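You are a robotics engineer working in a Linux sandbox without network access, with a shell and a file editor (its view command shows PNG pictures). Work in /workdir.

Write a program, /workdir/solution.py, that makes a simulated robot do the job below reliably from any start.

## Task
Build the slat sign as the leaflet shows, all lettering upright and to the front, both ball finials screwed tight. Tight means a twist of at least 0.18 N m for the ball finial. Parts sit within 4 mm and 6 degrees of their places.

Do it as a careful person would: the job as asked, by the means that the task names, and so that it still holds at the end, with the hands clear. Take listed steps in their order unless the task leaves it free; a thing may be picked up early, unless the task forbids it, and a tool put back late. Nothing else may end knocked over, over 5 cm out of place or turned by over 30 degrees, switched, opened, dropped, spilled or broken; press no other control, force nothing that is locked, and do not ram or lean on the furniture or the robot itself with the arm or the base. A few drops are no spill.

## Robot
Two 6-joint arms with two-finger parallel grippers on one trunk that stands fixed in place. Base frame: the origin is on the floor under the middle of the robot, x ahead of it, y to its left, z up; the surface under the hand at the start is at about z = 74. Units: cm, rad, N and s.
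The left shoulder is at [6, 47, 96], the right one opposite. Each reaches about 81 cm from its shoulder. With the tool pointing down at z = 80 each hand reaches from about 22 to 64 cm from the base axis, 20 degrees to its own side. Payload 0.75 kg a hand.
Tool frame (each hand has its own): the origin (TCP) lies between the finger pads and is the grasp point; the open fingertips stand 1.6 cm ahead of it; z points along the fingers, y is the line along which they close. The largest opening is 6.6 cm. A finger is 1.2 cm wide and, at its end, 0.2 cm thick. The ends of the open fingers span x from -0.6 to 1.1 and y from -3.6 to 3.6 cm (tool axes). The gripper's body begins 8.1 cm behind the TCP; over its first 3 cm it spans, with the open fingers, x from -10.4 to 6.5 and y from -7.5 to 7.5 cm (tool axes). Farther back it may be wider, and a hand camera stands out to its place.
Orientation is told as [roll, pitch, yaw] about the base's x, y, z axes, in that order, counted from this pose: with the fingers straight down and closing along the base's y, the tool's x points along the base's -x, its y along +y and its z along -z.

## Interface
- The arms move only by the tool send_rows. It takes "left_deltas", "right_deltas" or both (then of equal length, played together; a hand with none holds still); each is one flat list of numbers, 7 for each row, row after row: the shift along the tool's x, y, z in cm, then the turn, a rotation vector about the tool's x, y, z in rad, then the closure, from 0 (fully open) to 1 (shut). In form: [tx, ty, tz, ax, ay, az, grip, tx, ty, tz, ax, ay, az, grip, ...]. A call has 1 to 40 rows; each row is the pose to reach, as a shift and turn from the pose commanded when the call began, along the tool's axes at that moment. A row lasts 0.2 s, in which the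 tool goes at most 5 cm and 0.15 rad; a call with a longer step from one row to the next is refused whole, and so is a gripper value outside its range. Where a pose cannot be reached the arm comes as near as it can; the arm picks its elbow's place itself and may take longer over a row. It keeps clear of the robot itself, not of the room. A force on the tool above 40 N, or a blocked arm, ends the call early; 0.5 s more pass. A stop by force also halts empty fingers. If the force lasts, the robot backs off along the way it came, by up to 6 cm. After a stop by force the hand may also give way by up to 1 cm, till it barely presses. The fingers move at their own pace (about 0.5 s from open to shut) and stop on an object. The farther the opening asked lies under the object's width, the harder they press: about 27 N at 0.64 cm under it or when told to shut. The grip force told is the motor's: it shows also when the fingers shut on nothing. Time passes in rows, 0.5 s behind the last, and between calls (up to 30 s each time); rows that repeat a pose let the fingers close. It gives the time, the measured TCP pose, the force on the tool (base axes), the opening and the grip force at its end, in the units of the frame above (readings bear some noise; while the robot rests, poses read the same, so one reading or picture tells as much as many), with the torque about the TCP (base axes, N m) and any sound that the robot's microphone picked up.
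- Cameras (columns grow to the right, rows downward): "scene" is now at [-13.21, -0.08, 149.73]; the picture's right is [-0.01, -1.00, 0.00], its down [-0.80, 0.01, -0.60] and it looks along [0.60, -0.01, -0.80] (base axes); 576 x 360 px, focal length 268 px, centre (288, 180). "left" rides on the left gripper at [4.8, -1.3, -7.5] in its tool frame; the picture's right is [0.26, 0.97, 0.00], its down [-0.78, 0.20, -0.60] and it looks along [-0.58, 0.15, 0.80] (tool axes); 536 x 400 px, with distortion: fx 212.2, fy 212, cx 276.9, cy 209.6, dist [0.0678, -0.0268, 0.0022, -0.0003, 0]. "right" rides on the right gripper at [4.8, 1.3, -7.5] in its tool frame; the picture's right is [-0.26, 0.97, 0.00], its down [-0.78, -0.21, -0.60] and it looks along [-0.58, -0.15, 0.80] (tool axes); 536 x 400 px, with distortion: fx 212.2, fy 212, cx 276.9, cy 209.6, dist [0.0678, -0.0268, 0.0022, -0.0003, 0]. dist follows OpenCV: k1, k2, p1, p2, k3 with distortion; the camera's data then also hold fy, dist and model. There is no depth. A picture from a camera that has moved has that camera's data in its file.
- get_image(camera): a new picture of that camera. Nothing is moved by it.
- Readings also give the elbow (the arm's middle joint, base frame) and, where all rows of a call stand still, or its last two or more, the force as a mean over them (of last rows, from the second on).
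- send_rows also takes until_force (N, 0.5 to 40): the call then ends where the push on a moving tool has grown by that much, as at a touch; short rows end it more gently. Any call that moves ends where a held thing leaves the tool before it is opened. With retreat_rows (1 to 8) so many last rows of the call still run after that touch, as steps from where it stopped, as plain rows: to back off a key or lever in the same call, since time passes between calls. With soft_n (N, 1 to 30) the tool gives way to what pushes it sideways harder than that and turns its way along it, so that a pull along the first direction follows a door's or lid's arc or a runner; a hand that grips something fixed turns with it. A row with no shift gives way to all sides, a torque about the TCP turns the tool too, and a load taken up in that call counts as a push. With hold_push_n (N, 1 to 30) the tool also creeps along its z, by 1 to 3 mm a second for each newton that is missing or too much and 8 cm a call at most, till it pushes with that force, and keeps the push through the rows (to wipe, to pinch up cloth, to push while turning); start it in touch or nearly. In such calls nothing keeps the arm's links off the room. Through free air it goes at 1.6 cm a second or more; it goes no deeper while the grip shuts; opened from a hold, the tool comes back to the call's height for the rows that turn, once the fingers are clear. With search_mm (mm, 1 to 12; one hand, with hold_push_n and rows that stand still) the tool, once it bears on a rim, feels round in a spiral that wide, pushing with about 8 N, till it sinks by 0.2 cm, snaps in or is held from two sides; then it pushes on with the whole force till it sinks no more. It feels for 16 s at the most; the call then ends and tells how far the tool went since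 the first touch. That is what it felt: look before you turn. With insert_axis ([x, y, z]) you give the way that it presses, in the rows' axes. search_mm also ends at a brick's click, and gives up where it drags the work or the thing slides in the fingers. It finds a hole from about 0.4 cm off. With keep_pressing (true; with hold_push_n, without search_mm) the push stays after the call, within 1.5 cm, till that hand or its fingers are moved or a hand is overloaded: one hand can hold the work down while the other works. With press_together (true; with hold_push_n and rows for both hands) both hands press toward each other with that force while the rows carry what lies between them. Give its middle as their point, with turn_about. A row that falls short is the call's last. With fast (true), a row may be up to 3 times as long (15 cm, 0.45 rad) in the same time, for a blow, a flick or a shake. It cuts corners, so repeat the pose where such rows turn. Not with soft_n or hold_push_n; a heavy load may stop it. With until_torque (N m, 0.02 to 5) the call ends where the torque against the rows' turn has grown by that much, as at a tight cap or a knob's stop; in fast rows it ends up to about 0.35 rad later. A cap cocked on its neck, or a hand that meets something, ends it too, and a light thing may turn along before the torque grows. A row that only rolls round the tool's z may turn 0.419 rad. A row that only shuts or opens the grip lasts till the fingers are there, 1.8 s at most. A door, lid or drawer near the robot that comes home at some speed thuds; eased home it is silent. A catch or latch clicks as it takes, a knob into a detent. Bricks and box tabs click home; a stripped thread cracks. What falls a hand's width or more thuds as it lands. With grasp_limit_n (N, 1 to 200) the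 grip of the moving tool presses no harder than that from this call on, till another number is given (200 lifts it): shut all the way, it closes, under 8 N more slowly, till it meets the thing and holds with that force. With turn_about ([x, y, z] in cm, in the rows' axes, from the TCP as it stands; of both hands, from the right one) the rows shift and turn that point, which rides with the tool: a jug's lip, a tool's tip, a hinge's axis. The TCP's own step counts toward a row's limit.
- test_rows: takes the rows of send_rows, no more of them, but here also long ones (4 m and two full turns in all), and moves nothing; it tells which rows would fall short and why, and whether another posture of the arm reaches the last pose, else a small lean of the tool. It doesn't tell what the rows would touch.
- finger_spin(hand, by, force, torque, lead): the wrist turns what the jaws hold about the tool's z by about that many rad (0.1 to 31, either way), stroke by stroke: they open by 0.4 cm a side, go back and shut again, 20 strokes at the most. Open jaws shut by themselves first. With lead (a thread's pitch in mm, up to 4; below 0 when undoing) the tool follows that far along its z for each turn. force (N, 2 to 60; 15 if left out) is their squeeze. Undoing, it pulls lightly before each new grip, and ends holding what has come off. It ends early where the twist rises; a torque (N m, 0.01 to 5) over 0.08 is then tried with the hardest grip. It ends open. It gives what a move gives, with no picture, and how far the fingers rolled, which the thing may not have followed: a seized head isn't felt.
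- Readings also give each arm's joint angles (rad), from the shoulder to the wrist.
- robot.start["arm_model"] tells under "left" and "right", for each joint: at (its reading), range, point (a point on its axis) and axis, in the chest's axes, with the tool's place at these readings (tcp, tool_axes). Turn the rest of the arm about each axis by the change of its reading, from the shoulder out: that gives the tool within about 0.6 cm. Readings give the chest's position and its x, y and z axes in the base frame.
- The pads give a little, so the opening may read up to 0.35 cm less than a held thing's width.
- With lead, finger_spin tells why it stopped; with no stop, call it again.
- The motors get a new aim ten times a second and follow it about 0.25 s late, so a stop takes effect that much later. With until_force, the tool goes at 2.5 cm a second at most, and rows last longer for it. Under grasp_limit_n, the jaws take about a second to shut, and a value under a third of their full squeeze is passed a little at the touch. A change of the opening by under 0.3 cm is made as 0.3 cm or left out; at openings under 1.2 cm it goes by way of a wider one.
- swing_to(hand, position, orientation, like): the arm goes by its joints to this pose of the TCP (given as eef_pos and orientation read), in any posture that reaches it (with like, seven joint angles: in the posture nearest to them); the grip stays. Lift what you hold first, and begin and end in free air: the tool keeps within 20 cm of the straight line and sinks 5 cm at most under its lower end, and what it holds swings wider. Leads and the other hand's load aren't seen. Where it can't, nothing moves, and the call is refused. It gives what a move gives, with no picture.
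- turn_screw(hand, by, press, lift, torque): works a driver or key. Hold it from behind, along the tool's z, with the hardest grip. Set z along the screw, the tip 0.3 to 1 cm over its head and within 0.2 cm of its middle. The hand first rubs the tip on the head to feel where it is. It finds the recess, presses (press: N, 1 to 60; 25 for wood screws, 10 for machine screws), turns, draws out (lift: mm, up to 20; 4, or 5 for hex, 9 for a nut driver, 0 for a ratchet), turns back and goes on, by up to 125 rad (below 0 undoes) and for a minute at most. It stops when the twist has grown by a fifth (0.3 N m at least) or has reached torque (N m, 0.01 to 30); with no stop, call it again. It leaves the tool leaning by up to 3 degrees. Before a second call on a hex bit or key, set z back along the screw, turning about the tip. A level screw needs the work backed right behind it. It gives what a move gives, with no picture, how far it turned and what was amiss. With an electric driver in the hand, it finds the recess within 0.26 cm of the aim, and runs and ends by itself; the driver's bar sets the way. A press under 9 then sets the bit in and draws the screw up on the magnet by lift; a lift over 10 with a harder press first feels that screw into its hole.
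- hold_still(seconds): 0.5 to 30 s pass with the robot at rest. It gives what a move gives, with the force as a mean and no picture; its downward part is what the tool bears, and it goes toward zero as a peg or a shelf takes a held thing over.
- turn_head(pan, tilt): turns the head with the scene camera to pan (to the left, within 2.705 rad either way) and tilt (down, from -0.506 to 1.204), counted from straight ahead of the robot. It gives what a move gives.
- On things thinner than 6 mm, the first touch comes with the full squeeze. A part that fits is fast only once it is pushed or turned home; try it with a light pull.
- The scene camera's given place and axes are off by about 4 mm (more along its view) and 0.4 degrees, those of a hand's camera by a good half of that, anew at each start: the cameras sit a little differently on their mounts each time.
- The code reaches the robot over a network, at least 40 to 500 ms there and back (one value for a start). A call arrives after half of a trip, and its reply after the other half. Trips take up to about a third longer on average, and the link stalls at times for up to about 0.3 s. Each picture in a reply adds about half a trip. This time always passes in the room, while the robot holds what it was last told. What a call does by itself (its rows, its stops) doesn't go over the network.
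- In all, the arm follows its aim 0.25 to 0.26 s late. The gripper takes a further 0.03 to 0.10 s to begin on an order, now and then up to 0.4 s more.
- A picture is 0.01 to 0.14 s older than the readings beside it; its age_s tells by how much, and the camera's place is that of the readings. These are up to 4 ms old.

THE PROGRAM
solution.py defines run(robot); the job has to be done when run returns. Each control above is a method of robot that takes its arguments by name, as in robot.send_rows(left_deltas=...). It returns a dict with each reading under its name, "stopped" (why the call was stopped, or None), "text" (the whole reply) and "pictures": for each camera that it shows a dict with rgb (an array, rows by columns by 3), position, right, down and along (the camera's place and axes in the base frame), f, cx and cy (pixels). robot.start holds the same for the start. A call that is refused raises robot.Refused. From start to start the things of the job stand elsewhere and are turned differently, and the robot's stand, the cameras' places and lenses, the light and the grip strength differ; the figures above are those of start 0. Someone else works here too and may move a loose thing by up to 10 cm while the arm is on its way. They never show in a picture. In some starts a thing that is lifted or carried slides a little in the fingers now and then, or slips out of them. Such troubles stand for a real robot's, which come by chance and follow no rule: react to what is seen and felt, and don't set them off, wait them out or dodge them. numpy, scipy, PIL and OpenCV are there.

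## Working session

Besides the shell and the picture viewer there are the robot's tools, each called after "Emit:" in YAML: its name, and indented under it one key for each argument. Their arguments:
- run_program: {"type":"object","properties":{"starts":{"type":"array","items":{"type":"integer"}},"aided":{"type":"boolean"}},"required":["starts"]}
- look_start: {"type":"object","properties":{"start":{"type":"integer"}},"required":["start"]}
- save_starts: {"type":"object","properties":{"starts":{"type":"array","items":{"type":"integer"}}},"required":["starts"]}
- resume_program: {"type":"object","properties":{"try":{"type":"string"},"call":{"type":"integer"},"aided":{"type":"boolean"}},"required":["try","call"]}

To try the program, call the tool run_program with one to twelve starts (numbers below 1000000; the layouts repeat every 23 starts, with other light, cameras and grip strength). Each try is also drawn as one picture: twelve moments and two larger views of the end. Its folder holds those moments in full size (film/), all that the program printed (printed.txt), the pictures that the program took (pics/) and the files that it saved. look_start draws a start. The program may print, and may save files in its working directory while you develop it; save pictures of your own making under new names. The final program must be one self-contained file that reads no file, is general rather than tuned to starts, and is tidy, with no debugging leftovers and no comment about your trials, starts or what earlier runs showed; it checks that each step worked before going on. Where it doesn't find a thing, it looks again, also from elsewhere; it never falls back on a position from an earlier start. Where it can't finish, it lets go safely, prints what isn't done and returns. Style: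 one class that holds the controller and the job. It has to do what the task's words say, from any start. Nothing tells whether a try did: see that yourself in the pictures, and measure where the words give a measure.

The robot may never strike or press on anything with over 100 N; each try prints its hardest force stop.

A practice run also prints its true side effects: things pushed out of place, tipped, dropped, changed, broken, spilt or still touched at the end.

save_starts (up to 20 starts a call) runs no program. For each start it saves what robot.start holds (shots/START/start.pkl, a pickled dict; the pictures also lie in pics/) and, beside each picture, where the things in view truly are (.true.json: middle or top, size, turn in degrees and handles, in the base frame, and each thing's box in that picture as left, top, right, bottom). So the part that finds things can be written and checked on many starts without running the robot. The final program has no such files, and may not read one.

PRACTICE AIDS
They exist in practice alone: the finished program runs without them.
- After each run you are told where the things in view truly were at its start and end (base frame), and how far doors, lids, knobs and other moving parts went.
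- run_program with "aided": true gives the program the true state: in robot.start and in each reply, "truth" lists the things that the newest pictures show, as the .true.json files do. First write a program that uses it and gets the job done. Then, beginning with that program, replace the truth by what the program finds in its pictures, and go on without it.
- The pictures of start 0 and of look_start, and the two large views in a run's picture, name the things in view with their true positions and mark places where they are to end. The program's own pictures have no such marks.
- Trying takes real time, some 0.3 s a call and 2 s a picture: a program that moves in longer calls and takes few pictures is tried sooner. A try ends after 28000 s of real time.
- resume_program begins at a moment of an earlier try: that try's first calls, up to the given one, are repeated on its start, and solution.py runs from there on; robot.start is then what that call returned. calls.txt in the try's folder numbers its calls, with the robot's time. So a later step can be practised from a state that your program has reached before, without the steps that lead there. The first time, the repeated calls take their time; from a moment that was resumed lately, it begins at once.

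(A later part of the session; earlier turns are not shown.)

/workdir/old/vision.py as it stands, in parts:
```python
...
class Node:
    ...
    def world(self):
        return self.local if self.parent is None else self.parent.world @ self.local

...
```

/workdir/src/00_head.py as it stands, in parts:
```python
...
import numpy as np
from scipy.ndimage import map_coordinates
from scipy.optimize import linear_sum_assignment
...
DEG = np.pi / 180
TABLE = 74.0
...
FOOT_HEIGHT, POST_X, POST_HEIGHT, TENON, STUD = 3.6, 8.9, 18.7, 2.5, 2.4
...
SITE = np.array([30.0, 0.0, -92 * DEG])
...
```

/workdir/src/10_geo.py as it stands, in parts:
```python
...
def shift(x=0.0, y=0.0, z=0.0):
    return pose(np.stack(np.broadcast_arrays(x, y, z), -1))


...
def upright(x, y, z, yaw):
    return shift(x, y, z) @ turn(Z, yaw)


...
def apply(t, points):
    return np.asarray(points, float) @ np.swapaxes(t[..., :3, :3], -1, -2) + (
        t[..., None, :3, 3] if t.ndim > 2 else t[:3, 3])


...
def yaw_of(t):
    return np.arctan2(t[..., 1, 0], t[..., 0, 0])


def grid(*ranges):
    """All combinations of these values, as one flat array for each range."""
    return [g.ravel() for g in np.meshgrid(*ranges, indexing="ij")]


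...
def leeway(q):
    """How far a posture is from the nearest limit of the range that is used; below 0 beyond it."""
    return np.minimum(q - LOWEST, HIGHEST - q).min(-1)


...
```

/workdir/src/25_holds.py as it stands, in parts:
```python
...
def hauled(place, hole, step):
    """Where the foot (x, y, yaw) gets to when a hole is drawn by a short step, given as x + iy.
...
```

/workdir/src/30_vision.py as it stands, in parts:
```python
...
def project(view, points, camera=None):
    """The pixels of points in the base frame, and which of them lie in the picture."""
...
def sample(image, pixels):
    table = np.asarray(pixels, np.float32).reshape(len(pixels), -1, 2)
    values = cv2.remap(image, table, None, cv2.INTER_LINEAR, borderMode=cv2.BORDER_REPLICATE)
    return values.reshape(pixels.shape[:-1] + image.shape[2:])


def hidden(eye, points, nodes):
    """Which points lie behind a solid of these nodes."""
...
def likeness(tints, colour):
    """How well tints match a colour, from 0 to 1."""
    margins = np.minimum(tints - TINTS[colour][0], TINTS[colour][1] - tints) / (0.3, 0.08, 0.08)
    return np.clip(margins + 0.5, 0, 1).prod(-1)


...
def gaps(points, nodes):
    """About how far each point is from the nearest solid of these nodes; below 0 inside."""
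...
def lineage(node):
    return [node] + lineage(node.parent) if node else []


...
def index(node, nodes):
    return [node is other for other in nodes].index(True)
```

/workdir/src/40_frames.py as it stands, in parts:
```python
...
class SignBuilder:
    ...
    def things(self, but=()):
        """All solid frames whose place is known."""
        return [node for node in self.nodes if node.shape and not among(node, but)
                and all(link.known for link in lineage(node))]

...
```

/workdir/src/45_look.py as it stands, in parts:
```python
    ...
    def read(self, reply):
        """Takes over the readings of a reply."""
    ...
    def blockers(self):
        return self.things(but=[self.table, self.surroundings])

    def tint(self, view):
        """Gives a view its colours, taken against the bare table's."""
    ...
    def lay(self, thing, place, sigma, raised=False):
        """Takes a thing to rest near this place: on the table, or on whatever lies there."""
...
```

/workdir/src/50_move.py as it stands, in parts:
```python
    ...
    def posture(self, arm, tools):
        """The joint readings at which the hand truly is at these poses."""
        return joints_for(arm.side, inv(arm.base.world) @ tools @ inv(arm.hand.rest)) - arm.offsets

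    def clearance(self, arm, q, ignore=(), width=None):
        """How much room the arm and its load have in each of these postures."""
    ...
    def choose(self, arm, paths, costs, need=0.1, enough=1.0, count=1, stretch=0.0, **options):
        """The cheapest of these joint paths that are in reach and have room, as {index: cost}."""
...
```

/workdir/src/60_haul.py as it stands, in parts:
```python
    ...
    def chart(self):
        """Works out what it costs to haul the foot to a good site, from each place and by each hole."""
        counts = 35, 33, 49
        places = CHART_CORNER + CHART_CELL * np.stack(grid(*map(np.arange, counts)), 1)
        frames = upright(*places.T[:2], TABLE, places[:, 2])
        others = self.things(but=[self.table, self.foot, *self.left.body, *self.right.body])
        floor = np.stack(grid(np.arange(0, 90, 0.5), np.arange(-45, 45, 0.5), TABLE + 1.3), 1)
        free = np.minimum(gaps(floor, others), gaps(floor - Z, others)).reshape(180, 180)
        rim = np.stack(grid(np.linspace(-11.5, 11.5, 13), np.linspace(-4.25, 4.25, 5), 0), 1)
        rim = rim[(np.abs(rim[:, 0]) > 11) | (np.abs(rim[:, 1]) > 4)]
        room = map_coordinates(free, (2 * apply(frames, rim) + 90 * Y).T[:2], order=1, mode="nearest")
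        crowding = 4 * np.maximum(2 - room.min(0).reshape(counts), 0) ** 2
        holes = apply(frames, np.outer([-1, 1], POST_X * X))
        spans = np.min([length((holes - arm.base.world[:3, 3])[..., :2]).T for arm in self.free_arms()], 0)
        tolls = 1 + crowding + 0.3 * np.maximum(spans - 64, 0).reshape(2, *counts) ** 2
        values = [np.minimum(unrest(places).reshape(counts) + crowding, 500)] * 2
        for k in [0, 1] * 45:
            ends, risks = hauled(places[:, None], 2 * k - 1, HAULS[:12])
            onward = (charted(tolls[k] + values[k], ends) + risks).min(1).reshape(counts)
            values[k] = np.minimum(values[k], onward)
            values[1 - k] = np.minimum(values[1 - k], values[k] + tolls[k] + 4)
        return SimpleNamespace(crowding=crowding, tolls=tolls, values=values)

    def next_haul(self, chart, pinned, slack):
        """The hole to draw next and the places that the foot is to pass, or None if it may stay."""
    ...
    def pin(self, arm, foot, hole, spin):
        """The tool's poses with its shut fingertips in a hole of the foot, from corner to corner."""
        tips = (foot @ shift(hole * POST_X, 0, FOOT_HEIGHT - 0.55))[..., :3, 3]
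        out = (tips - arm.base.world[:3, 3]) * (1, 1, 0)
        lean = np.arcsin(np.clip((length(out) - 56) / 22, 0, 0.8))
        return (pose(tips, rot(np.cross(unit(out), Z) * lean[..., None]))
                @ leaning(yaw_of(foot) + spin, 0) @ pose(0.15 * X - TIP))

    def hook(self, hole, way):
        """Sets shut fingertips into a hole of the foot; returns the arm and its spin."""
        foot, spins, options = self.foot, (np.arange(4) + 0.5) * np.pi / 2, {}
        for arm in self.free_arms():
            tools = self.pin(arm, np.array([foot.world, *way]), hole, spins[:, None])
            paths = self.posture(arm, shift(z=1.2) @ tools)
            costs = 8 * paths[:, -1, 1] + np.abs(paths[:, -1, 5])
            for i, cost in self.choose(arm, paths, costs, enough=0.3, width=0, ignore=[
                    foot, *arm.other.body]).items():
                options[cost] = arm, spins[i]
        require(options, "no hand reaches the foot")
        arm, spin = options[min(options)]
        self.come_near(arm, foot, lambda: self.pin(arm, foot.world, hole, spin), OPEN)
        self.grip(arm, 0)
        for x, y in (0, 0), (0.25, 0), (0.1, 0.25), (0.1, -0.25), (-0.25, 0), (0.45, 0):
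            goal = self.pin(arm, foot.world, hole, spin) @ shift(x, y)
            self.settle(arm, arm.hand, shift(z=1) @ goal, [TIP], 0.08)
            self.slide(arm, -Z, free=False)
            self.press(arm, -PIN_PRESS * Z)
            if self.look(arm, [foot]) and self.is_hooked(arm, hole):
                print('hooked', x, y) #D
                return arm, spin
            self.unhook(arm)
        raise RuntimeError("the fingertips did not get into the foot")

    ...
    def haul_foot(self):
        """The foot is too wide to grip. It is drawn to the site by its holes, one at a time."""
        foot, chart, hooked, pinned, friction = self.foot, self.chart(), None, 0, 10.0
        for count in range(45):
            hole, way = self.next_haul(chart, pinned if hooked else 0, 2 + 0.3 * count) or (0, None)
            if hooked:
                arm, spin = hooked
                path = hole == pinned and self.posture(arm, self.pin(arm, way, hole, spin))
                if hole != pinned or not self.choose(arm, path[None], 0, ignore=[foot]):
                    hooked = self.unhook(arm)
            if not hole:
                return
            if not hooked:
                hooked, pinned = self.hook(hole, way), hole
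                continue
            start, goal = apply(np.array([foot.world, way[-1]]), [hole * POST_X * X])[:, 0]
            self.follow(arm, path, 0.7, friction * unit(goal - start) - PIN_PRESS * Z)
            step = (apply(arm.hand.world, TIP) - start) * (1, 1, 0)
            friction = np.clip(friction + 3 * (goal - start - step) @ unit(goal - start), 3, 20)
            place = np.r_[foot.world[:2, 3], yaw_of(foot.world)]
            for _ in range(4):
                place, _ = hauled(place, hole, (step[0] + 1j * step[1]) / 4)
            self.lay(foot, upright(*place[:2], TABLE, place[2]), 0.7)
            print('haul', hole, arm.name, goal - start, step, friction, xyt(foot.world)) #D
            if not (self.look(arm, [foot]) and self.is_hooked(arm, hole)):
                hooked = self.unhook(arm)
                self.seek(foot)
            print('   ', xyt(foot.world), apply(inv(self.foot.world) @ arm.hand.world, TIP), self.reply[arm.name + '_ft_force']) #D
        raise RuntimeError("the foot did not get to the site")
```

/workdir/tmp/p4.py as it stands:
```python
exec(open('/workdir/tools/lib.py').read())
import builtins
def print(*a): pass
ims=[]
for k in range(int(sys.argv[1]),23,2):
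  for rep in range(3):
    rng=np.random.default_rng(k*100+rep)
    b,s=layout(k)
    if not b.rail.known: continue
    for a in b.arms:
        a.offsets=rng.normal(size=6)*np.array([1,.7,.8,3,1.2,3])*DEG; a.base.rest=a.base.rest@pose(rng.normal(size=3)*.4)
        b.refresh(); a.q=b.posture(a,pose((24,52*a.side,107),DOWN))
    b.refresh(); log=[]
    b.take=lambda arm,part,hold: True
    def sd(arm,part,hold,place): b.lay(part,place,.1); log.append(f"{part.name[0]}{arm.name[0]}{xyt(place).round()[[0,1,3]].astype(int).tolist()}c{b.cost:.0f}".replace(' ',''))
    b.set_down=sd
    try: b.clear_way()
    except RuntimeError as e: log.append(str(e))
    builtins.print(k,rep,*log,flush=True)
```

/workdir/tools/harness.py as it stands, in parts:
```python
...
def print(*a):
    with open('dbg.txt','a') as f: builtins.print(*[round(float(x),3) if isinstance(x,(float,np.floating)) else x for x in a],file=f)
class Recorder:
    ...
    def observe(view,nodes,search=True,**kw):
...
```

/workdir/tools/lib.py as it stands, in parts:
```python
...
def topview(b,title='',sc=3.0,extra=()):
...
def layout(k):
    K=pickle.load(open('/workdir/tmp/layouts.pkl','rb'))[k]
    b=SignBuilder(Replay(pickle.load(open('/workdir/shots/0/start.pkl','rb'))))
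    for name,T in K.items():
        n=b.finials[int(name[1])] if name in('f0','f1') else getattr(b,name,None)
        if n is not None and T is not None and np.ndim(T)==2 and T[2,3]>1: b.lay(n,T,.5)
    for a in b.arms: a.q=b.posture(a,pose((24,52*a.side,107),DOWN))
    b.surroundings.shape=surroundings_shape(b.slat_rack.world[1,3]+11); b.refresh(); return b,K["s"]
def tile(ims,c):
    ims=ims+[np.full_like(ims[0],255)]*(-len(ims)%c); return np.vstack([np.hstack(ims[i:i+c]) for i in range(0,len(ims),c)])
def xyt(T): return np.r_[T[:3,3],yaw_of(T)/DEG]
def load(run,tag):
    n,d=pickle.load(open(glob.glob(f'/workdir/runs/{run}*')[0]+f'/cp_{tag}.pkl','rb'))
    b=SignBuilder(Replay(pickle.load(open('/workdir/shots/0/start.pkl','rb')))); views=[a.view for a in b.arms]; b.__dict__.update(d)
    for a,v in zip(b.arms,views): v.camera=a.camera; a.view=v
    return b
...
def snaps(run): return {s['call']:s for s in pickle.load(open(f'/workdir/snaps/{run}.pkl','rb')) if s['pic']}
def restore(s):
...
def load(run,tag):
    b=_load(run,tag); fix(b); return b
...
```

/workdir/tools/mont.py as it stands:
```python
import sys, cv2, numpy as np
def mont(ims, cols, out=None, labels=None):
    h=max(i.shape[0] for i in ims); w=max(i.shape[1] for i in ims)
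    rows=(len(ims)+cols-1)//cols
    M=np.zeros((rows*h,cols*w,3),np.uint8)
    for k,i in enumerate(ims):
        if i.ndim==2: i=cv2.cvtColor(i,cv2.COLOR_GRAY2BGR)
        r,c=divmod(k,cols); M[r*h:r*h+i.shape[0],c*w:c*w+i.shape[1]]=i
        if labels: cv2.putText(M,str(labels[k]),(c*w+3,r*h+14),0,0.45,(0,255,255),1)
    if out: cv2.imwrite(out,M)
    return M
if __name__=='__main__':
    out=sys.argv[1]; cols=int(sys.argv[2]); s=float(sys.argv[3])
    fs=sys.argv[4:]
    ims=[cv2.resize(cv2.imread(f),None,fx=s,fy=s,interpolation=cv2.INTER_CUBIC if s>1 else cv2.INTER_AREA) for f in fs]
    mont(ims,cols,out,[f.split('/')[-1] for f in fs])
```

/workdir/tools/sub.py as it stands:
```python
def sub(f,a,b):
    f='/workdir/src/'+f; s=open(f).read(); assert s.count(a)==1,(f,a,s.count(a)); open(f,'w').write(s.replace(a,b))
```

```bash
cd /workdir && awk '/checkpoint clear/,0' runs/041_start19/dbg.txt | grep -E "^haul|^hooked|TROUBLE|^    \[|heard|STOP|sought" | sed 's/  */ /g' | head -70 | cut -c1-170; cat > tmp/e2.py <<'E'
exec(open('/workdir/tools/lib.py').read())
ims=[]
for t in ('survey','clear','fail'):
    b=load('041_start19',t); ims.append(topview(b,t,4.0))
cv2.imwrite('/workdir/tmp/m.png',tile(ims,3))
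E
python tmp/e2.py
```

```text
hooked 0 0
haul 1 right [-5.2 3. 0. ] [-4.1 1.07 0. ] 15.742 [ 58.3 -7.75 74. -125.57]
 [ 58.69 -7.65 74. -125.91] [ 9.24 -0.23 3.38] [12.4, -1.3, 5.9]
haul 1 right [-5.2 3. -0. ] [-4.82 1.79 0. ] 18.525 [ 55.37 -7.24 74. -139.11]
 [ 55.78 -7.37 74. -140.84] [ 9.19 -0.27 3.29] [9.1, -2.7, 6.9]
haul 1 right [-5.6 1.5 -0. ] [-5.46 0.91 0. ] 19.386 [ 51.22 -7.8 74. -151.23]
 [ 51.57 -8.02 74. -151.85] [ 9.17 -0.26 3.25] [14.0, 3.1, 5.0]
haul 1 right [-6. -0. -0.] [-5.99 -0.89 0. ] 19.42 [ 45.91 -9.58 74. -156.7 ]
 [ 46.18 -9.61 74. -155.84] [ 9.19 -0.23 3.25] [13.9, 3.3, 6.7]
haul 1 right [-4.5 -0. -0. ] [-4.39 -0.82 0. ] 19.749 [ 41.94 -10.8 74. -158.42]
 [ 42.21 -10.8 74. -157.26] [ 9.2 -0.24 3.25] [13.4, 3.1, 5.8]
haul 1 right [-2.6 -0. -0. ] [-2.8 -0.48 0. ] 19.135 [ 39.5 -11.52 74. -158.93]
 [ 39.76 -11.51 74. -157.83] [ 9.19 -0.24 3.24] [11.9, 3.9, 5.2]
hooked 0 0
haul -1 right [-5.2 3. -0. ] [-4.98 2.46 0. ] 20.0 [ 35.7 -10.65 74. -144.7 ]
 [ 35.96 -10.41 74. -145.66] [-8.6 -0.3 3.37] [6.9, -1.2, 4.9]
haul -1 right [-3.9 2.25 0. ] [-3.69 1.81 0. ] 20.0 [ 33.32 -9.87 74. -135.04]
 [ 33.56 -9.61 74. -135.17] [-8.61 -0.31 3.34] [7.7, -0.7, 5.4]
haul -1 right [-1.5 2.6 0. ] [-0.66 2.48 0. ] 20.0 [ 33.58 -7.76 74. -129.17]
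 [ 33.66 -8.05 74. -128.5 ] [-9.21 -0.31 3.28] [2.1, -9.8, 7.4]
haul -1 right [-2.25 3.9 -0. ] [-0.82 3.34 0. ] 20.0 [ 33.76 -5.34 74. -121.35]
 [ 33.84 -5.52 74. -120.24] [-9.23 -0.3 3.27] [4.2, -7.4, 8.0]
hooked 0 0
hooked 0 0
hooked 0 0
hooked 0 0
hooked 0 0
hooked 0 0
hooked 0 0
hooked 0 0
hooked 0 0
hooked 0 0
hooked 0 0
hooked 0 0
hooked 0 0
hooked 0 0
hooked 0 0
hooked 0 0
hooked 0 0
hooked 0 0
hooked 0 0
hooked 0 0
hooked 0 0
hooked 0 0
hooked 0 0
hooked 0 0
hooked 0 0
hooked 0 0
hooked 0 0
hooked 0 0
hooked 0 0
hooked 0 0
hooked 0 0
hooked 0 0
hooked 0 0
# 603 TROUBLE the foot did not get to the site
# 608 sought foot [33.62 -5.57 74. -0. -0. -2.08] None
hooked 0 0
hooked 0 0
hooked 0 0
hooked 0 0
hooked 0 0
hooked 0 0
hooked 0 0
hooked 0 0
hooked 0 0
hooked 0 0
hooked 0 0
hooked 0 0
hooked 0 0
```

```bash
cd /workdir && cat > tmp/e2.py <<'E'
exec(open('/workdir/tools/lib.py').read())
b=load('041_start19','trouble603')
ch=b.chart()
for pinned in (0,1,-1):
  for slack in (2,10):
    r=b.next_haul(ch,pinned,slack); print(pinned,slack,r and (r[0],[xyt(T) for T in r[1]]))
hole,way=b.next_haul(ch,0,2)
spins=(np.arange(4)+.5)*np.pi/2
for arm in b.arms:
    tools=b.pin(arm,np.array([b.foot.world,*way]),hole,spins[:,None])
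    for dz in(1.2,0):
        paths=b.posture(arm,shift(z=dz)@tools)
        print(arm.name,dz,'leeway',leeway(paths).min(1),'room',[b.clearance(arm,p,ignore=[b.foot,*arm.other.body],width=0).min().round(2) for p in paths],arm.width)
cv2.imwrite('/workdir/tmp/m.png',topview(b,'',6.0,way))
E
python tmp/e2.py
```

```text
0 2 (-1, [array([  33.06,   -3.34,   74.  , -112.63]), array([  32.78,   -2.22,   74.  , -109.43])])
0 10 (-1, [array([  33.06,   -3.34,   74.  , -112.63]), array([  32.78,   -2.22,   74.  , -109.43])])
1 2 (-1, [array([  33.06,   -3.34,   74.  , -112.63]), array([  32.78,   -2.22,   74.  , -109.43])])
1 10 (-1, [array([  33.06,   -3.34,   74.  , -112.63]), array([  32.78,   -2.22,   74.  , -109.43])])
-1 2 (-1, [array([  33.06,   -3.34,   74.  , -112.63]), array([  32.78,   -2.22,   74.  , -109.43])])
-1 10 (-1, [array([  33.06,   -3.34,   74.  , -112.63]), array([  32.78,   -2.22,   74.  , -109.43])])
left 1.2 leeway [ 0.3   0.3  -0.03  0.3 ] room [np.float64(0.83), np.float64(0.83), np.float64(0.83), np.float64(0.83)] 0.0
left 0 leeway [ 0.28  0.28 -0.03  0.28] room [np.float64(0.0), np.float64(-0.22), np.float64(0.01), np.float64(0.01)] 0.0
right 1.2 leeway [0.25 0.24 0.24 0.25] room [np.float64(0.79), np.float64(0.72), np.float64(0.74), np.float64(0.79)] 0.0
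right 0 leeway [0.23 0.23 0.23 0.23] room [np.float64(-0.11), np.float64(-0.24), np.float64(-0.14), np.float64(-0.11)] 0.0
```

View /workdir/tmp/m.png

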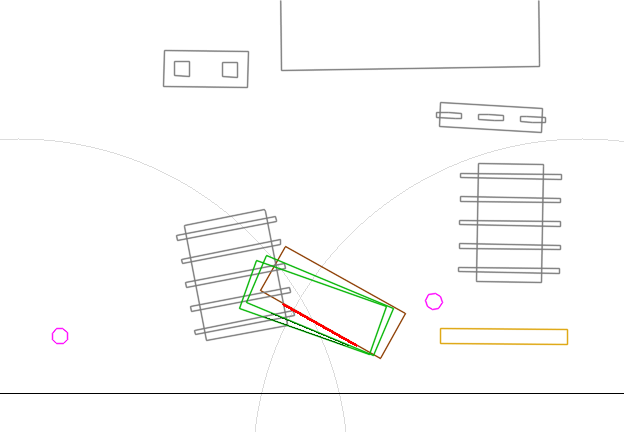

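```bash
cd /workdir && cat tmp/p3.py; cat > tmp/e3.py <<'E'
exec(open('/workdir/tools/lib.py').read())
ims=[]
for k in range(23):
    b,s=layout(k)
    site=upright(SITE[0],SITE[1],TABLE,SITE[2])
    pts=apply(site,np.stack(grid(np.linspace(-11.5,11.5,24),np.linspace(-4.25,4.25,9),[.3,1.3]),1))
    g=gaps(pts,[n for n in b.things() if lineage(n)[-1].name.endswith('rack')]).min()
    print(k,s,round(float(g),1),xyt(b.slat_rack.world),xyt(b.spacer_rack.world))
    ims.append(topview(b,f'{k} s{s}',2.4,[site]))
cv2.imwrite('/workdir/tmp/m.png',tile(ims,6))
E
python tmp/e3.py
```

```text
exec(open('/workdir/tools/lib.py').read())
import builtins
ks=range(int(sys.argv[1]),23,2); N=int(sys.argv[2]); only=eval(sys.argv[3]) if len(sys.argv)>3 else range(18)
def print(*a): pass
for k in ks:
  for rep in range(N):
    rng=np.random.default_rng(k*100+rep); t0=time.process_time()
    b,s=layout(k)
    for a in b.arms:
        a.offsets=rng.normal(size=6)*np.array([1,.7,.8,3,1.2,3])*DEG; a.base.rest=a.base.rest@pose(rng.normal(size=3)*.4)
        b.refresh(); a.q=b.posture(a,pose((24,52*a.side,107),DOWN))
    b.refresh(); out=[]
    b.stars[:]=b.stars[::-1]; b.slats[:]=[b.slats[i] for i in (3,0,4,1,2)]
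    def take(arm,part,hold):
        arm.q=b.posture(arm,part.world@hold.taken[2]); b.put(arm.grasp,np.eye(4),0,arm.hand); b.put(part,inv(hold.held[2]),0,arm.grasp); arm.held,arm.hold=part,hold; b.refresh()
    def down(arm,seats,costs):
        k=b.seats_in_reach(arm,seats,costs,3)[0]; b.lay(arm.held,seats[k],.1); arm.held=arm.hold=None; arm.q=b.posture(arm,pose((24,52*arm.side,107),DOWN)); b.refresh(); out.append('m')
    b.take=take; b.set_down=down; b.persist=lambda f,*a:f(*a)
    try: b.clear_way()
    except RuntimeError as e: out.append('CLEAR:'+str(e))
    site=SITE+rng.uniform(-1,1,3)*(2.7,2.2,6*DEG); b.lay(b.foot,upright(*site[:2],TABLE,site[2]),.1)
    for i,(parts,joint) in enumerate(b.steps()):
        parts=[p for p in parts if not among(p,b.built)]; drops=joint.ways[:,2,3]; part=parts[0]; joint.way=np.eye(4)
        if i in only:
          try:
            arm,part,hold=b.plan(parts,joint.seat()@joint.ways,3*drops,joint.rise-drops)
            out.append(f'{arm.name[0]}{b.cost:.0f}')
            take(arm,part,hold); b.empty_hands=lambda:None; b.choose_way(arm,joint); arm.held=arm.hold=None; arm.q=b.posture(arm,pose((24,52*arm.side,107),DOWN))
          except RuntimeError as e: out.append('FAIL'+str(e)[:8])
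        b.put(part,inv(joint.parent.world)@joint.seat()@joint.way,0.01,joint.parent); b.built.append(part); b.refresh()
        if among(part,b.finials) and i in only:
            arm = min(b.arms, key=lambda arm: length((arm.base.world - part.world)[:3, 3]))
            goal = b.posture(arm, part.world @ pose(BALL + 4 * Z, DOWN)); q=arm.q; arm.q=np.r_[goal[:5], arm.side * STROKE / 2]; b.refresh()
            far,=(p for p in b.posts if p is not part.parent); h,=far.holds
            best=b.choose(arm.other,b.posture(arm.other,far.world@h.held),h.cost,width=h.opening[0])
            out.append('['+(''.join(f'{c:.0f}' for i,c in best.items()) or 'FAIL')+']'); arm.q=q; b.refresh()
    builtins.print(k,s,(site*(1,1,1/DEG)).round(),*out,round(time.process_time()-t0),flush=True)
0 24 0.8 [ 44.36  17.14  74.   -80.1 ] [  51.1   -36.     74.   -103.91]
1 25 2.6 [ 48.17  17.78  74.   -98.82] [ 43.1  -26.46  74.   -86.06]
2 26 1.4 [ 41.47  27.96  74.   -85.62] [ 37.62 -20.57  74.   -78.33]
3 27 3.5 [ 48.75  13.46  74.   -96.31] [  42.37  -25.74   74.   -105.97]
4 28 4.6 [ 45.23  25.93  74.   -79.74] [  50.04  -21.05   74.   -117.47]
5 29 -0.3 [ 43.67  11.79  74.   -90.89] [ 48.3  -40.57  74.   -96.09]
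6 30 5.3 [ 50.1    8.52  74.   -94.09] [ 48.14 -37.33  74.   -80.02]
7 31 3.8 [ 48.26  12.44  74.   -89.55] [ 44.29 -34.85  74.   -94.62]
8 32 7.0 [  54.     17.65   74.   -103.3 ] [ 43.83 -31.23  74.   -84.4 ]
9 33 4.5 [ 48.53  16.05  74.   -84.79] [ 51.09 -34.54  74.   -70.75]
10 34 1.4 [ 46.21  11.14  74.   -77.03] [ 48.46 -36.11  74.   -85.73]
11 35 1.9 [ 48.14  27.41  74.   -82.06] [  43.81  -20.77   74.   -102.29]
12 36 3.6 [ 47.93  12.95  74.   -85.82] [  51.03  -30.78   74.   -107.59]
13 37 5.3 [ 49.08  27.43  74.   -86.3 ] [ 49.2  -21.3   74.   -88.53]
14 38 1.0 [ 44.56  18.81  74.   -93.39] [  43.98  -33.08   74.   -107.34]
15 39 9.4 [ 53.18  17.39  74.   -81.82] [ 51.1  -29.24  74.   -89.82]
16 40 4.4 [ 48.76  17.42  74.   -89.41] [  44.8   -33.89   74.   -104.99]
17 41 6.2 [ 50.61  17.96  74.   -89.92] [ 46.18 -26.14  74.   -68.01]
18 42 -0.4 [ 38.11  10.88  74.   -79.1 ] [ 46.62 -34.82  74.   -90.81]
19 43 3.8 [ 49.41  17.    74.   -94.82] [ 38.12 -24.8   74.   -96.13]
20 44 2.7 [ 51.55  26.74  74.   -87.22] [  41.88  -23.31   74.   -108.98]
21 45 6.1 [ 46.34  27.22  74.   -84.38] [ 48.22 -26.29  74.   -79.42]
22 46 -0.1 [ 43.52  14.69  74.   -80.25] [ 46.57 -31.25  74.   -86.46]
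```

```bash
cd /workdir && sed -e 's/^ks=.*/ks=eval(sys.argv[1]); SITES=eval(sys.argv[2]); N=len(SITES); only=eval(sys.argv[3]) if len(sys.argv)>3 else range(18)/' -e 's/site=SITE+rng.uniform(-1,1,3)\*(2.7,2.2,6\*DEG)/site=np.array(SITES[rep])*(1,1,DEG)/' tmp/p3.py > tmp/p4.py
(python tmp/p4.py [18] "[(30,-10,-90),(28,-9,-90),(26,-8,-90),(24,-5,-85),(23.5,-2,-80)]" > tmp/o1.txt &
python tmp/p4.py [18] "[(29,-10,-80),(28,-10,-100),(25,-7,-80),(26,-11,-90),(23.5,-6,-90)]" > tmp/o2.txt; wait); cat tmp/o1.txt tmp/o2.txt
```

```text
18 42 [ 30. -10. -90.] m m m l3 l11 r30 FAILno hand  r18 r21 r7 l17 r1 l6 r1 l2 r0 l1 [FAIL] r5 [3] r2 r4 r7 48
18 42 [ 28.  -9. -90.] m m m l4 l13 r30 l48 r18 l27 r7 l16 r1 l5 r1 l2 r0 l0 [FAIL] r1 [3] r0 r2 r5 43
18 42 [ 26.  -8. -90.] m m m l3 l11 r30 l39 r18 l25 r7 l14 r1 l5 r1 l2 r0 l0 [3] r0 [3] r2 r4 r7 47
18 42 [ 24.  -5. -85.] m m m l3 l11 r30 l22 r18 l23 r7 l3 r1 l2 r1 l1 r0 l1 [3] r0 [4] r1 r3 r6 43
18 42 [ 24.  -2. -80.] m m m l3 l11 r30 l22 r18 l17 r7 l3 r1 l1 r1 l1 r0 l0 [3] r0 [8] r1 r3 r5 36
18 42 [ 29. -10. -80.] m m m l3 l11 r30 FAILno hand  r18 l30 r7 l20 r1 l9 r1 l2 r0 l1 [FAIL] r5 [4] r2 r4 r7 48
18 42 [  28.  -10. -100.] m m m l4 l14 r30 FAILno hand  r18 r22 r7 l19 r1 l8 r1 l2 r0 l1 [FAIL] r2 [3] r1 r3 r5 38
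18 42 [ 25.  -7. -80.] m m m l3 l11 r30 l23 r18 l12 r7 l5 r1 l4 r1 l2 r0 r0 [3] l3 [11] r2 r4 r7 44
18 42 [ 26. -11. -90.] m m m l3 l11 r30 FAILno hand  r18 l26 r7 l16 r1 l5 r1 l2 r0 l1 [FAIL] r1 [3] r1 r3 r6 43
18 42 [ 24.  -6. -90.] m m m l3 l11 r30 l22 r18 l11 r7 l5 r1 l1 r1 l1 r0 l0 [3] r1 [3] r1 r3 r5 40
```

View /workdir/tmp/m.png

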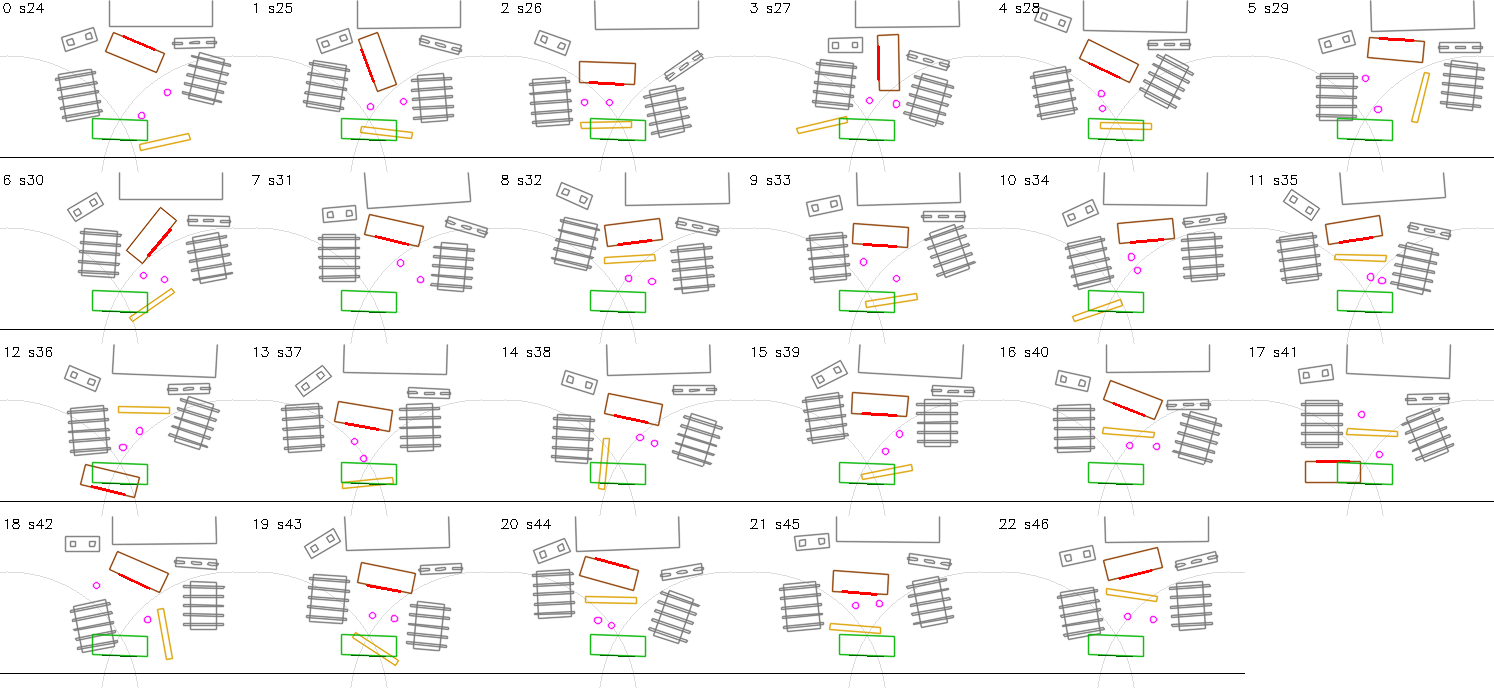

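```bash
cd /workdir && cp -r src old/src_ctx9
cat > tmp/ed.py <<'E'
import sys; sys.path.insert(0,'/workdir/tools')
from sub import sub
sub('00_head.py','from scipy.ndimage import map_coordinates','from scipy.ndimage import distance_transform_edt, map_coordinates')
sub('60_haul.py','''.reshape(180, 180)
''','''.reshape(180, 180)
        free -= 0.5 * distance_transform_edt(free < 0)
''')
sub('60_haul.py','''        crowding = 4 * np.maximum(2 - room.min(0).reshape(counts), 0) ** 2
''','''        crowding = 3 * np.maximum(2 - room.min(0).reshape(counts), 0) ** 2.5
''')
sub('60_haul.py','''            paths = self.posture(arm, shift(z=1.2) @ tools)
''','''            paths = self.posture(arm, np.concatenate([shift(z=1.2) @ tools[:, :1], tools], 1))
''')
sub('60_haul.py','''self.choose(arm, path[None], 0, ignore=[foot]):''','''self.choose(arm, path[None], 0, -0.3, stretch=0.03, ignore=[foot]):''')
E
python tmp/ed.py
cat > tmp/h1.py <<'E'
exec(open('/workdir/tools/lib.py').read())
import builtins
def print(*a): pass
ims=[]
for k in eval(sys.argv[1]):
    b,s=layout(k); rng=np.random.default_rng(k+int(sys.argv[2]))
    for n in (b.rail,*b.finials): n.known=False
    ch=b.chart(); pinned=0; hooks=0; trail=[]; rooms=[]; bad=0
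    for count in range(45):
        r=b.next_haul(ch,pinned,2+.3*count)
        if not r: break
        hole,way=r
        if hole!=pinned: pinned=hole; hooks+=1; continue
        spins=(np.arange(4)+.5)*np.pi/2
        ok=any(b.choose(arm,b.posture(arm,b.pin(arm,np.array([b.foot.world,*way]),hole,spins[:,None])),np.zeros(4),width=0,ignore=[b.foot,*arm.other.body]) for arm in b.arms); bad+=not ok
        start,goal=apply(np.array([b.foot.world,way[-1]]),[hole*POST_X*X])[:,0]
        step=(goal-start)*rng.uniform(.8,1)+rng.normal(size=3)*.35
        place=np.r_[b.foot.world[:2,3],yaw_of(b.foot.world)]
        for _ in range(4): place,_=hauled(place,hole,(step[0]+1j*step[1])/4)
        b.lay(b.foot,upright(*place[:2],TABLE,place[2]+rng.normal()*DEG),.5); trail.append(b.foot.world)
        pts=apply(b.foot.world,np.stack(grid(np.linspace(-11.5,11.5,24),np.linspace(-4.25,4.25,9),[.3,1.3]),1))
        rooms.append(gaps(pts,b.things(but=[b.table,b.foot,*b.left.body,*b.right.body])).min())
    builtins.print(k,s,'count',count,'hooks',hooks,'bad',bad,xyt(b.foot.world).round(1),'room',np.round(min(rooms),1),np.round(rooms[-1],1),flush=True)
    ims.append(topview(b,k,3.5,trail))
cv2.imwrite(f'/workdir/tmp/m{sys.argv[2]}.png',tile(ims,4))
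E
(python tmp/h1.py "[18,18,5,22,0,14,17,12]" 1 > tmp/o1.txt & python tmp/h1.py "[18,2,10,11,20,1,3,6]" 2 > tmp/o2.txt; wait); cat tmp/o1.txt tmp/o2.txt
```

```text
18 42 count 35 hooks 2 bad 0 [ 24.2  -3.   74.  -88.5] room 0.2 0.4
18 42 count 35 hooks 2 bad 0 [ 24.2  -3.   74.  -88.5] room 0.2 0.4
5 29 count 20 hooks 3 bad 0 [ 26.7  -0.4  74.  -87.3] room 2.4 2.9
22 46 count 15 hooks 2 bad 0 [ 27.6  -0.2  74.  -88.7] room 2.5 2.5
0 24 count 18 hooks 2 bad 0 [ 26.4  -1.9  74.  -92.2] room 2.1 3.2
14 38 count 12 hooks 2 bad 0 [ 28.2  -1.   74.  -85. ] room 2.9 2.9
17 41 count 18 hooks 3 bad 0 [ 29.8  -0.5  74.  -97.2] room 2.5 5.4
12 36 count 3 hooks 1 bad 0 [ 29.6  -0.1  74.  -87.1] room 4.3 5.0
18 42 count 21 hooks 2 bad 0 [ 23.9  -4.   74.  -90. ] room 0.2 0.6
2 26 count 10 hooks 2 bad 0 [ 30.4   0.6  74.  -84.5] room 1.8 1.8
10 34 count 14 hooks 2 bad 0 [ 29.5  -1.2  74.  -86.1] room 2.1 3.3
11 35 count 11 hooks 2 bad 0 [ 29.9   1.6  74.  -89.3] room 2.8 3.0
20 44 count 14 hooks 2 bad 0 [ 30.9  -0.1  74.  -84.7] room 1.3 1.3
1 25 count 12 hooks 2 bad 0 [ 28.5   0.7  74.  -93.9] room 2.0 3.6
3 27 count 15 hooks 2 bad 0 [ 28.2  -1.   74.  -99.3] room 1.1 3.7
6 30 count 14 hooks 2 bad 0 [ 28.4   0.3  74.  -83.7] room 1.6 4.4
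```

```bash
cd /workdir && cat > tmp/st.py <<'E'
import glob,re,sys,numpy as np,collections
np.set_printoptions(precision=2,suppress=True,linewidth=200)
D=collections.defaultdict(lambda:collections.defaultdict(list))
for f in sorted(sum([glob.glob(f'/workdir/runs/{p}*/dbg.txt') for p in sys.argv[1:]],[])):
    kind=None; last=None
    for l in open(f):
        if l.startswith('plan'): kind=l.split('[')[0].split()[-2]
        elif l.startswith(('down','push')):
            m=np.array(eval(l[l.index('[['):])); D[kind][l[:4]+'z'].append(m[:,2][np.abs(m[:,2]).argmax()]); D[kind][l[:4]+'xy'].append(np.abs(m[:,:2]).max())
            if l.startswith('down'): D[kind]['short'].append(last)
        elif l.startswith('   path'): last=float(l[l.index('[')+1:l.index(']')].split()[2])
        elif l.startswith('after'):
            v=np.array([float(x) for x in l[7:-2].split()]); D[kind]['afz'].append(v[2]); D[kind]['afxy'].append(np.abs(v[:2]).max()); D[kind]['afrot'].append(np.abs(v[3:]).max()); D[kind]['afpitch'].append(abs(v[4]))
for k,d in D.items():
    print(k)
    for n,v in d.items(): print('   ',n,len(v),np.percentile(v,[0,3,10,50,90,97,100]))
E
python tmp/st.py 038 040 041
```

```text
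left
    downz 58 [-0.44 -0.32 -0.16  0.07  0.61  0.96  1.34]
    downxy 58 [0.01 0.04 0.06 0.14 0.32 0.59 2.74]
    short 58 [-0.41 -0.3  -0.23 -0.04  0.14  0.25  0.31]
    pushz 22 [-0.03 -0.02  0.    0.16  0.65  0.85  0.93]
    pushxy 22 [0.01 0.06 0.12 0.22 0.65 1.34 2.48]
    afz 58 [-0.13 -0.11 -0.08  0.    0.03  0.05  0.07]
    afxy 58 [0.   0.   0.   0.02 0.07 0.1  0.11]
    afrot 58 [0.   0.06 0.09 0.22 0.57 1.18 1.38]
    afpitch 58 [0.   0.   0.01 0.08 0.21 0.32 0.33]
right
    downz 58 [-0.4  -0.32 -0.24 -0.03  0.21  0.25  0.29]
    downxy 58 [0.02 0.04 0.05 0.11 0.23 0.26 0.29]
    short 58 [-0.31 -0.27 -0.22 -0.07  0.11  0.17  0.22]
    afz 58 [-0.15 -0.09 -0.09 -0.02  0.02  0.07  0.08]
    afxy 58 [0.   0.   0.   0.02 0.06 0.09 0.12]
    afrot 58 [0.01 0.03 0.04 0.17 0.77 1.06 1.2 ]
    afpitch 58 [0.   0.   0.   0.06 0.18 0.28 0.4 ]
    pushz 18 [-0.16 -0.14 -0.12 -0.07  0.09  0.19  0.28]
    pushxy 18 [0.04 0.05 0.05 0.1  0.19 0.21 0.22]
post
    downz 22 [0.06 0.09 0.14 0.4  0.73 1.47 1.66]
    downxy 22 [0.07 0.08 0.11 0.23 0.44 0.96 1.02]
    short 22 [-0.53 -0.37 -0.21 -0.09  0.07  0.13  0.18]
    pushz 22 [0.01 0.08 0.14 0.21 0.67 1.41 1.61]
    pushxy 22 [0.04 0.07 0.11 0.26 0.46 0.93 0.96]
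    afz 22 [-0.02 -0.01 -0.01  0.    0.02  0.02  0.02]
    afxy 22 [0.   0.   0.   0.01 0.02 0.02 0.02]
    afrot 22 [0.15 0.17 0.21 0.33 0.75 1.19 1.45]
    afpitch 22 [0.   0.01 0.01 0.18 0.3  0.43 0.44]
spacer
    downz 52 [-0.47 -0.44 -0.23  0.11  1.2   2.21  3.04]
    downxy 52 [0.03 0.05 0.07 0.17 0.68 0.87 1.17]
    short 52 [-1.1  -0.6  -0.37 -0.08  0.11  0.2   0.33]
    afz 49 [-0.35 -0.18 -0.11 -0.01  0.06  0.15  0.51]
    afxy 49 [0.01 0.01 0.02 0.04 0.13 0.24 0.42]
    afrot 49 [0.03 0.05 0.08 0.22 0.52 1.36 2.68]
    afpitch 49 [0.   0.   0.01 0.05 0.41 1.36 2.68]
slat
    downz 50 [-0.47 -0.29 -0.1   0.08  0.34  0.51 11.92]
    downxy 50 [0.04 0.04 0.07 0.15 0.32 0.52 1.65]
    short 50 [-0.52 -0.39 -0.3  -0.15  0.05  0.26  0.58]
    afz 50 [-0.58 -0.13 -0.1  -0.02  0.13  0.48  0.52]
    afxy 50 [0.   0.01 0.01 0.04 0.14 0.17 0.32]
    afrot 50 [0.04 0.05 0.1  0.29 1.11 2.72 3.44]
    afpitch 50 [0.   0.   0.02 0.11 0.78 2.72 3.44]
rail
    downz 5 [0.07 0.08 0.11 0.18 0.26 0.3  0.31]
    downxy 5 [0.08 0.08 0.09 0.14 0.19 0.2  0.2 ]
    short 5 [-0.26 -0.23 -0.18 -0.03  0.31  0.44  0.5 ]
    pushz 5 [0.07 0.08 0.09 0.2  0.24 0.25 0.25]
    pushxy 5 [0.13 0.13 0.15 0.24 0.29 0.31 0.31]
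    afz 5 [0.05 0.05 0.05 0.05 0.07 0.07 0.07]
    afxy 5 [0.05 0.05 0.07 0.09 0.12 0.12 0.12]
    afrot 5 [0.08 0.08 0.08 0.13 0.35 0.39 0.41]
    afpitch 5 [0.   0.   0.01 0.08 0.1  0.11 0.11]
finial
    downz 10 [-0.09 -0.08 -0.05  0.    0.05  0.13  0.17]
    downxy 10 [0.02 0.02 0.03 0.07 0.14 0.15 0.15]
    short 10 [-0.4  -0.37 -0.3  -0.25 -0.18 -0.14 -0.12]
    afz 10 [-0.05 -0.05 -0.04  0.02  0.08  0.21  0.27]
    afxy 10 [0.01 0.01 0.02 0.03 0.04 0.05 0.05]
    afrot 10 [0.02 0.02 0.03 0.08 0.14 0.15 0.15]
    afpitch 10 [0.   0.   0.01 0.03 0.09 0.12 0.14]
star
    downz 13 [-0.07 -0.06 -0.05  0.    0.09  0.16  0.2 ]
    downxy 13 [0.01 0.02 0.03 0.1  0.14 0.15 0.16]
    short 13 [-0.31 -0.28 -0.21  0.    0.08  0.09  0.09]
    pushz 13 [-0.17 -0.17 -0.17 -0.11 -0.03 -0.02 -0.02]
    pushxy 13 [0.03 0.03 0.04 0.13 0.2  0.33 0.41]
    afz 13 [-0.09 -0.09 -0.08 -0.05 -0.02 -0.01 -0.01]
    afxy 13 [0.   0.   0.   0.01 0.02 0.02 0.02]
    afrot 13 [0.2  0.23 0.28 0.67 1.   1.14 1.19]
    afpitch 13 [0.01 0.01 0.02 0.11 0.25 0.33 0.37]
```

```bash
cd /workdir && W=400 python tools/steps.py 041_start16 | head -8; awk '/checkpoint haul/,/checkpoint 2 /' runs/041_start16/dbg.txt | grep -B9 -A6 "^down" | sed 's/  */ /g; s/array//g' | cut -c1-190 | head -60
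```

```text
== 041_start16
survey @18 s1 
clear @82 s0 cross rail right finial right finial left
haul @141 s0 
1 @197 s1 post left in 1 [0.81] dn0.6 af0.0/0
2 @416 s10 post left in 3 [-0.13] in 4 [0.23] in 5 [0.44] dn1.7 af0.0/0
3 @455 s0 spacer right in 0 [1.3 2.53] dn0.1 af0.0/0
4 @501 s0 green slat left in 0 [2.42 1.41] dn0.1 af0.1/0
# 175 seen 2 [[0.04, -0.01, 2.87]] [0.79 0.79 0.73] (6, ([0.73, 0.83]), ([387, 176]))
vantage [0.67 0.86] [1, 120, 40, 180, 18]
 suspect ['grasp'] [133 152] [0.67 0.74] [0.72 0.82] [([ 0.08, 0. , 0.09, -0. , -0.02, -0. ])]
# 177 seen 2 [[0.39, 0.02, 2.81]] [0.68 0.4 0.86] (6, ([0.73, 0.81]), ([133, 150]))
# 186 seen 2 [[0.22, 0.08, 2.98]] [0.64 0.38 0.75] (1, ([0.68, 0.82]), ([123, 158]))
# 188 seen 2 [[-0.02, -0.01, 2.91]] [0.55 0.33 0.66] (1, ([0.7 , 0.84]), ([122, 159]))
 path [-0.08 0.03 -0.21] [1.6, -0.6, 2.2]
# 190 seen 2 [[0.16, 0.08, 1.69]] [0.84 0.48 1.01] (0, ([0.78, 0.85]), ([125, 146]))
in 1 [0.81]
down [-0.1, -1.0, 5.9] [[0.38, 0.18, 0.6]]
push [1.1, -2.2, 9.9] [[0.41, 0.16, 0.48]]
vantage [0.39 0.41] [1, 280, 40, 270, 18]
# 197 seen 2 [[0.01, 0.0, 0.02]] [0.27 0.19 0.44] (4, ([0.67, 0.74]), ([ 81, 140]))
after [ 0.01 0.01 0.02 -0.04 -0.01 -0.41]
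== checkpoint 1 call 197 cpu 48
plan post left [-0.49 -0.49 12. 2.39 0.99 -1.11] 21.076
--
 suspect ['hand', 'hand', 'foot'] [125 273] [0.58 0.77] [0.68 0.85] [([ 0. , -0. , -0.05, -0.01, -0. , -0.01]), ([ 0.03, 0.08, -0.07, 0.01, -0.01, 0. ]), ([-0.06, 0.11, 0. , -0. , -0. , -0. 
# 384 seen 2 [[-0.66, -0.4, 4.17]] [0.52 0.73 0.58] (6, ([0.7 , 0.85]), ([127, 267]))
# 393 seen 2 [[-0.07, -0.1, 2.91]] [0.4 0.56 0.56] (2, ([0.71, 0.87]), ([139, 256]))
# 402 seen 2 [[-0.07, 0.08, 2.84]] [0.36 0.5 0.49] (1, ([0.71, 0.86]), ([135, 259]))
 suspect ['hand', 'hand', 'foot'] [141 259] [0.7 0.86] [0.77 0.87] [([ 0.04, 0.01, -0.03, -0. , -0. , -0.01]), ([ 0.04, 0.01, -0.01, 0. , -0. , 0. ]), ([ 0. , 0.03, 0. , 0. , -0. , -0. ])]
# 407 seen 2 [[-0.01, 0.02, 2.83]] [0.37 0.52 0.49] (1, ([0.75, 0.86]), ([142, 258]))
 path [-0.43 0.37 -0.53] [2.7, -3.0, 6.1]
# 409 seen 2 [[-0.17, -0.29, 2.06]] [0.56 0.77 0.64] (2, ([0.77, 0.86]), ([135, 254]))
in 5 [0.44]
down [-1.2, 6.7, 7.2] [[-0.95, -1.02, 1.66]]
push [-0.4, 0.7, 11.5] [[-0.91, -0.92, 1.61]]
vantage [0.42 0.43] [0, 340, 40, 0, 23]
 suspect ['hand', 'hand', 'foot'] [361 370] [0.69 0.81] [0.68 0.88] [([-0.11, 0.05, -0.14, 0. , 0.01, 0. ]), ([ 0.09, 0.03, 0.06, -0. , -0.01, 0.01]), ([-0.02, 0.03, 0. , -0. , 0. , 0. ])]
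# 416 seen 2 [[0.01, -0.01, 0.01]] [0.26 0.29 0.48] (3, ([0.68, 0.89]), ([360, 372]))
after [ 0.01 -0. 0.01 -0.12 -0.02 0.22]
== checkpoint 2 call 416 cpu 89
```

```bash
cd /workdir && cat > tmp/c1.py <<'E'
exec(open('/workdir/tools/lib.py').read())
import builtins
def print(*a): pass
for run in sys.argv[1:]:
    S=snaps(run); out=[]
    for c,s in S.items():
        b,v,nodes=restore(s); part=nodes[0]
        if len(nodes)>3 or len(nodes)<2 or not part.parent or part.parent.name not in('foot','cross rail') or not any(w in part.name for w in('slat','spacer','star')): continue
        seen=b.observe(v,nodes); sh=b.shares[1][0] if b.shares else 0
        b.tint(v); pts=np.array([p for p,_,w in part.probes if w>0])-.25*Z
        P=apply(part.world,pts); px,ok=project(v,P); ok&=~hidden(v.camera.world[:3,3],P,[n for n in b.blockers() if n is not part])
        t=sample(v.tints,px[ok]) if ok.sum()>1 else None
        col=part.colour[0] if part.colour else 'dark'
        out.append(f"{c}{col[:2]}{'*' if 'star' in part.name else ''} {sh:.2f}/{likeness(t,col).mean() if t is not None else -1:.2f}"+(str(np.median(t,0)) if t is not None and likeness(t,col).mean()<.6 else ''))
    builtins.print(run,' | '.join(out),flush=True)
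E
(python tmp/c1.py 040_start{1,2,5,6,7,8} > tmp/o1.txt 2>&1 & python tmp/c1.py 040_start{11,13,15} 041_start{1,7} > tmp/o2.txt 2>&1; wait); cat tmp/o1.txt tmp/o2.txt
```

```text
040_start1 240da 0.59/-1.00
040_start2 
040_start5 237da 0.62/1.00 | 279gr 0.77/1.00 | 315da 0.64/1.00 | 350bl 0.75/1.00 | 390da 0.48/-1.00
040_start6 266da 0.81/1.00 | 300gr 0.91/1.00 | 347da 0.73/1.00 | 384bl 0.81/1.00 | 423da 0.68/0.95 | 460wh 0.94/1.00 | 498da 0.85/1.00 | 537ye 0.80/1.00 | 580da 0.67/0.88 | 617re 0.62/0.86 | 1216re* 0.80/1.00 | 1272wh* 0.82/1.00 | 1311bl* 0.75/1.00
040_start7 
040_start8 
040_start11 
040_start13 233da 0.65/1.00 | 271gr 0.80/1.00 | 305da 0.62/1.00 | 339bl 0.94/1.00 | 375da 0.37/-1.00 | 413wh 0.89/1.00 | 446da 0.76/-1.00 | 489ye 0.83/1.00 | 543da 0.64/1.00 | 590re 0.79/1.00 | 1121re* 0.82/1.00 | 1158wh* 0.79/1.00 | 1229bl* 0.81/1.00
040_start15 262da 0.00/-1.00 | 295gr 0.68/1.00 | 331da 0.34/0.50[-0.56 -0.12  0.1 ] | 366bl 0.42/-1.00 | 412da 0.73/0.00[-0.36 -0.26  0.28] | 447wh 0.49/-1.00 | 485da 0.56/0.87 | 541ye 0.74/0.48[ 0.02 -0.17 -0.57] | 578da 0.70/0.41[-0.57 -0.23  0.26] | 613re 0.73/1.00 | 1177re* 0.77/1.00 | 1214wh* 0.69/1.00 | 1257bl* 0.71/1.00
041_start1 509da 0.34/-1.00 | 511da 0.26/-1.00 | 513da 0.72/1.00
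041_start7 313da 0.66/1.00 | 353gr 0.77/1.00 | 395da 0.30/0.76 | 397da 0.33/0.48[-0.71 -0.49  0.04] | 400da 0.55/0.00[ 0.06 -0.48  0.08] | 433bl 0.45/0.80 | 481da 0.30/0.26[ 0.02 -0.25  0.37] | 483da 0.28/0.22[-0.57 -0.26  0.31] | 485da 0.00/-1.00 | 487da 0.33/-1.00 | 539da 0.52/0.17[-0.68 -0.35  0.53]
```

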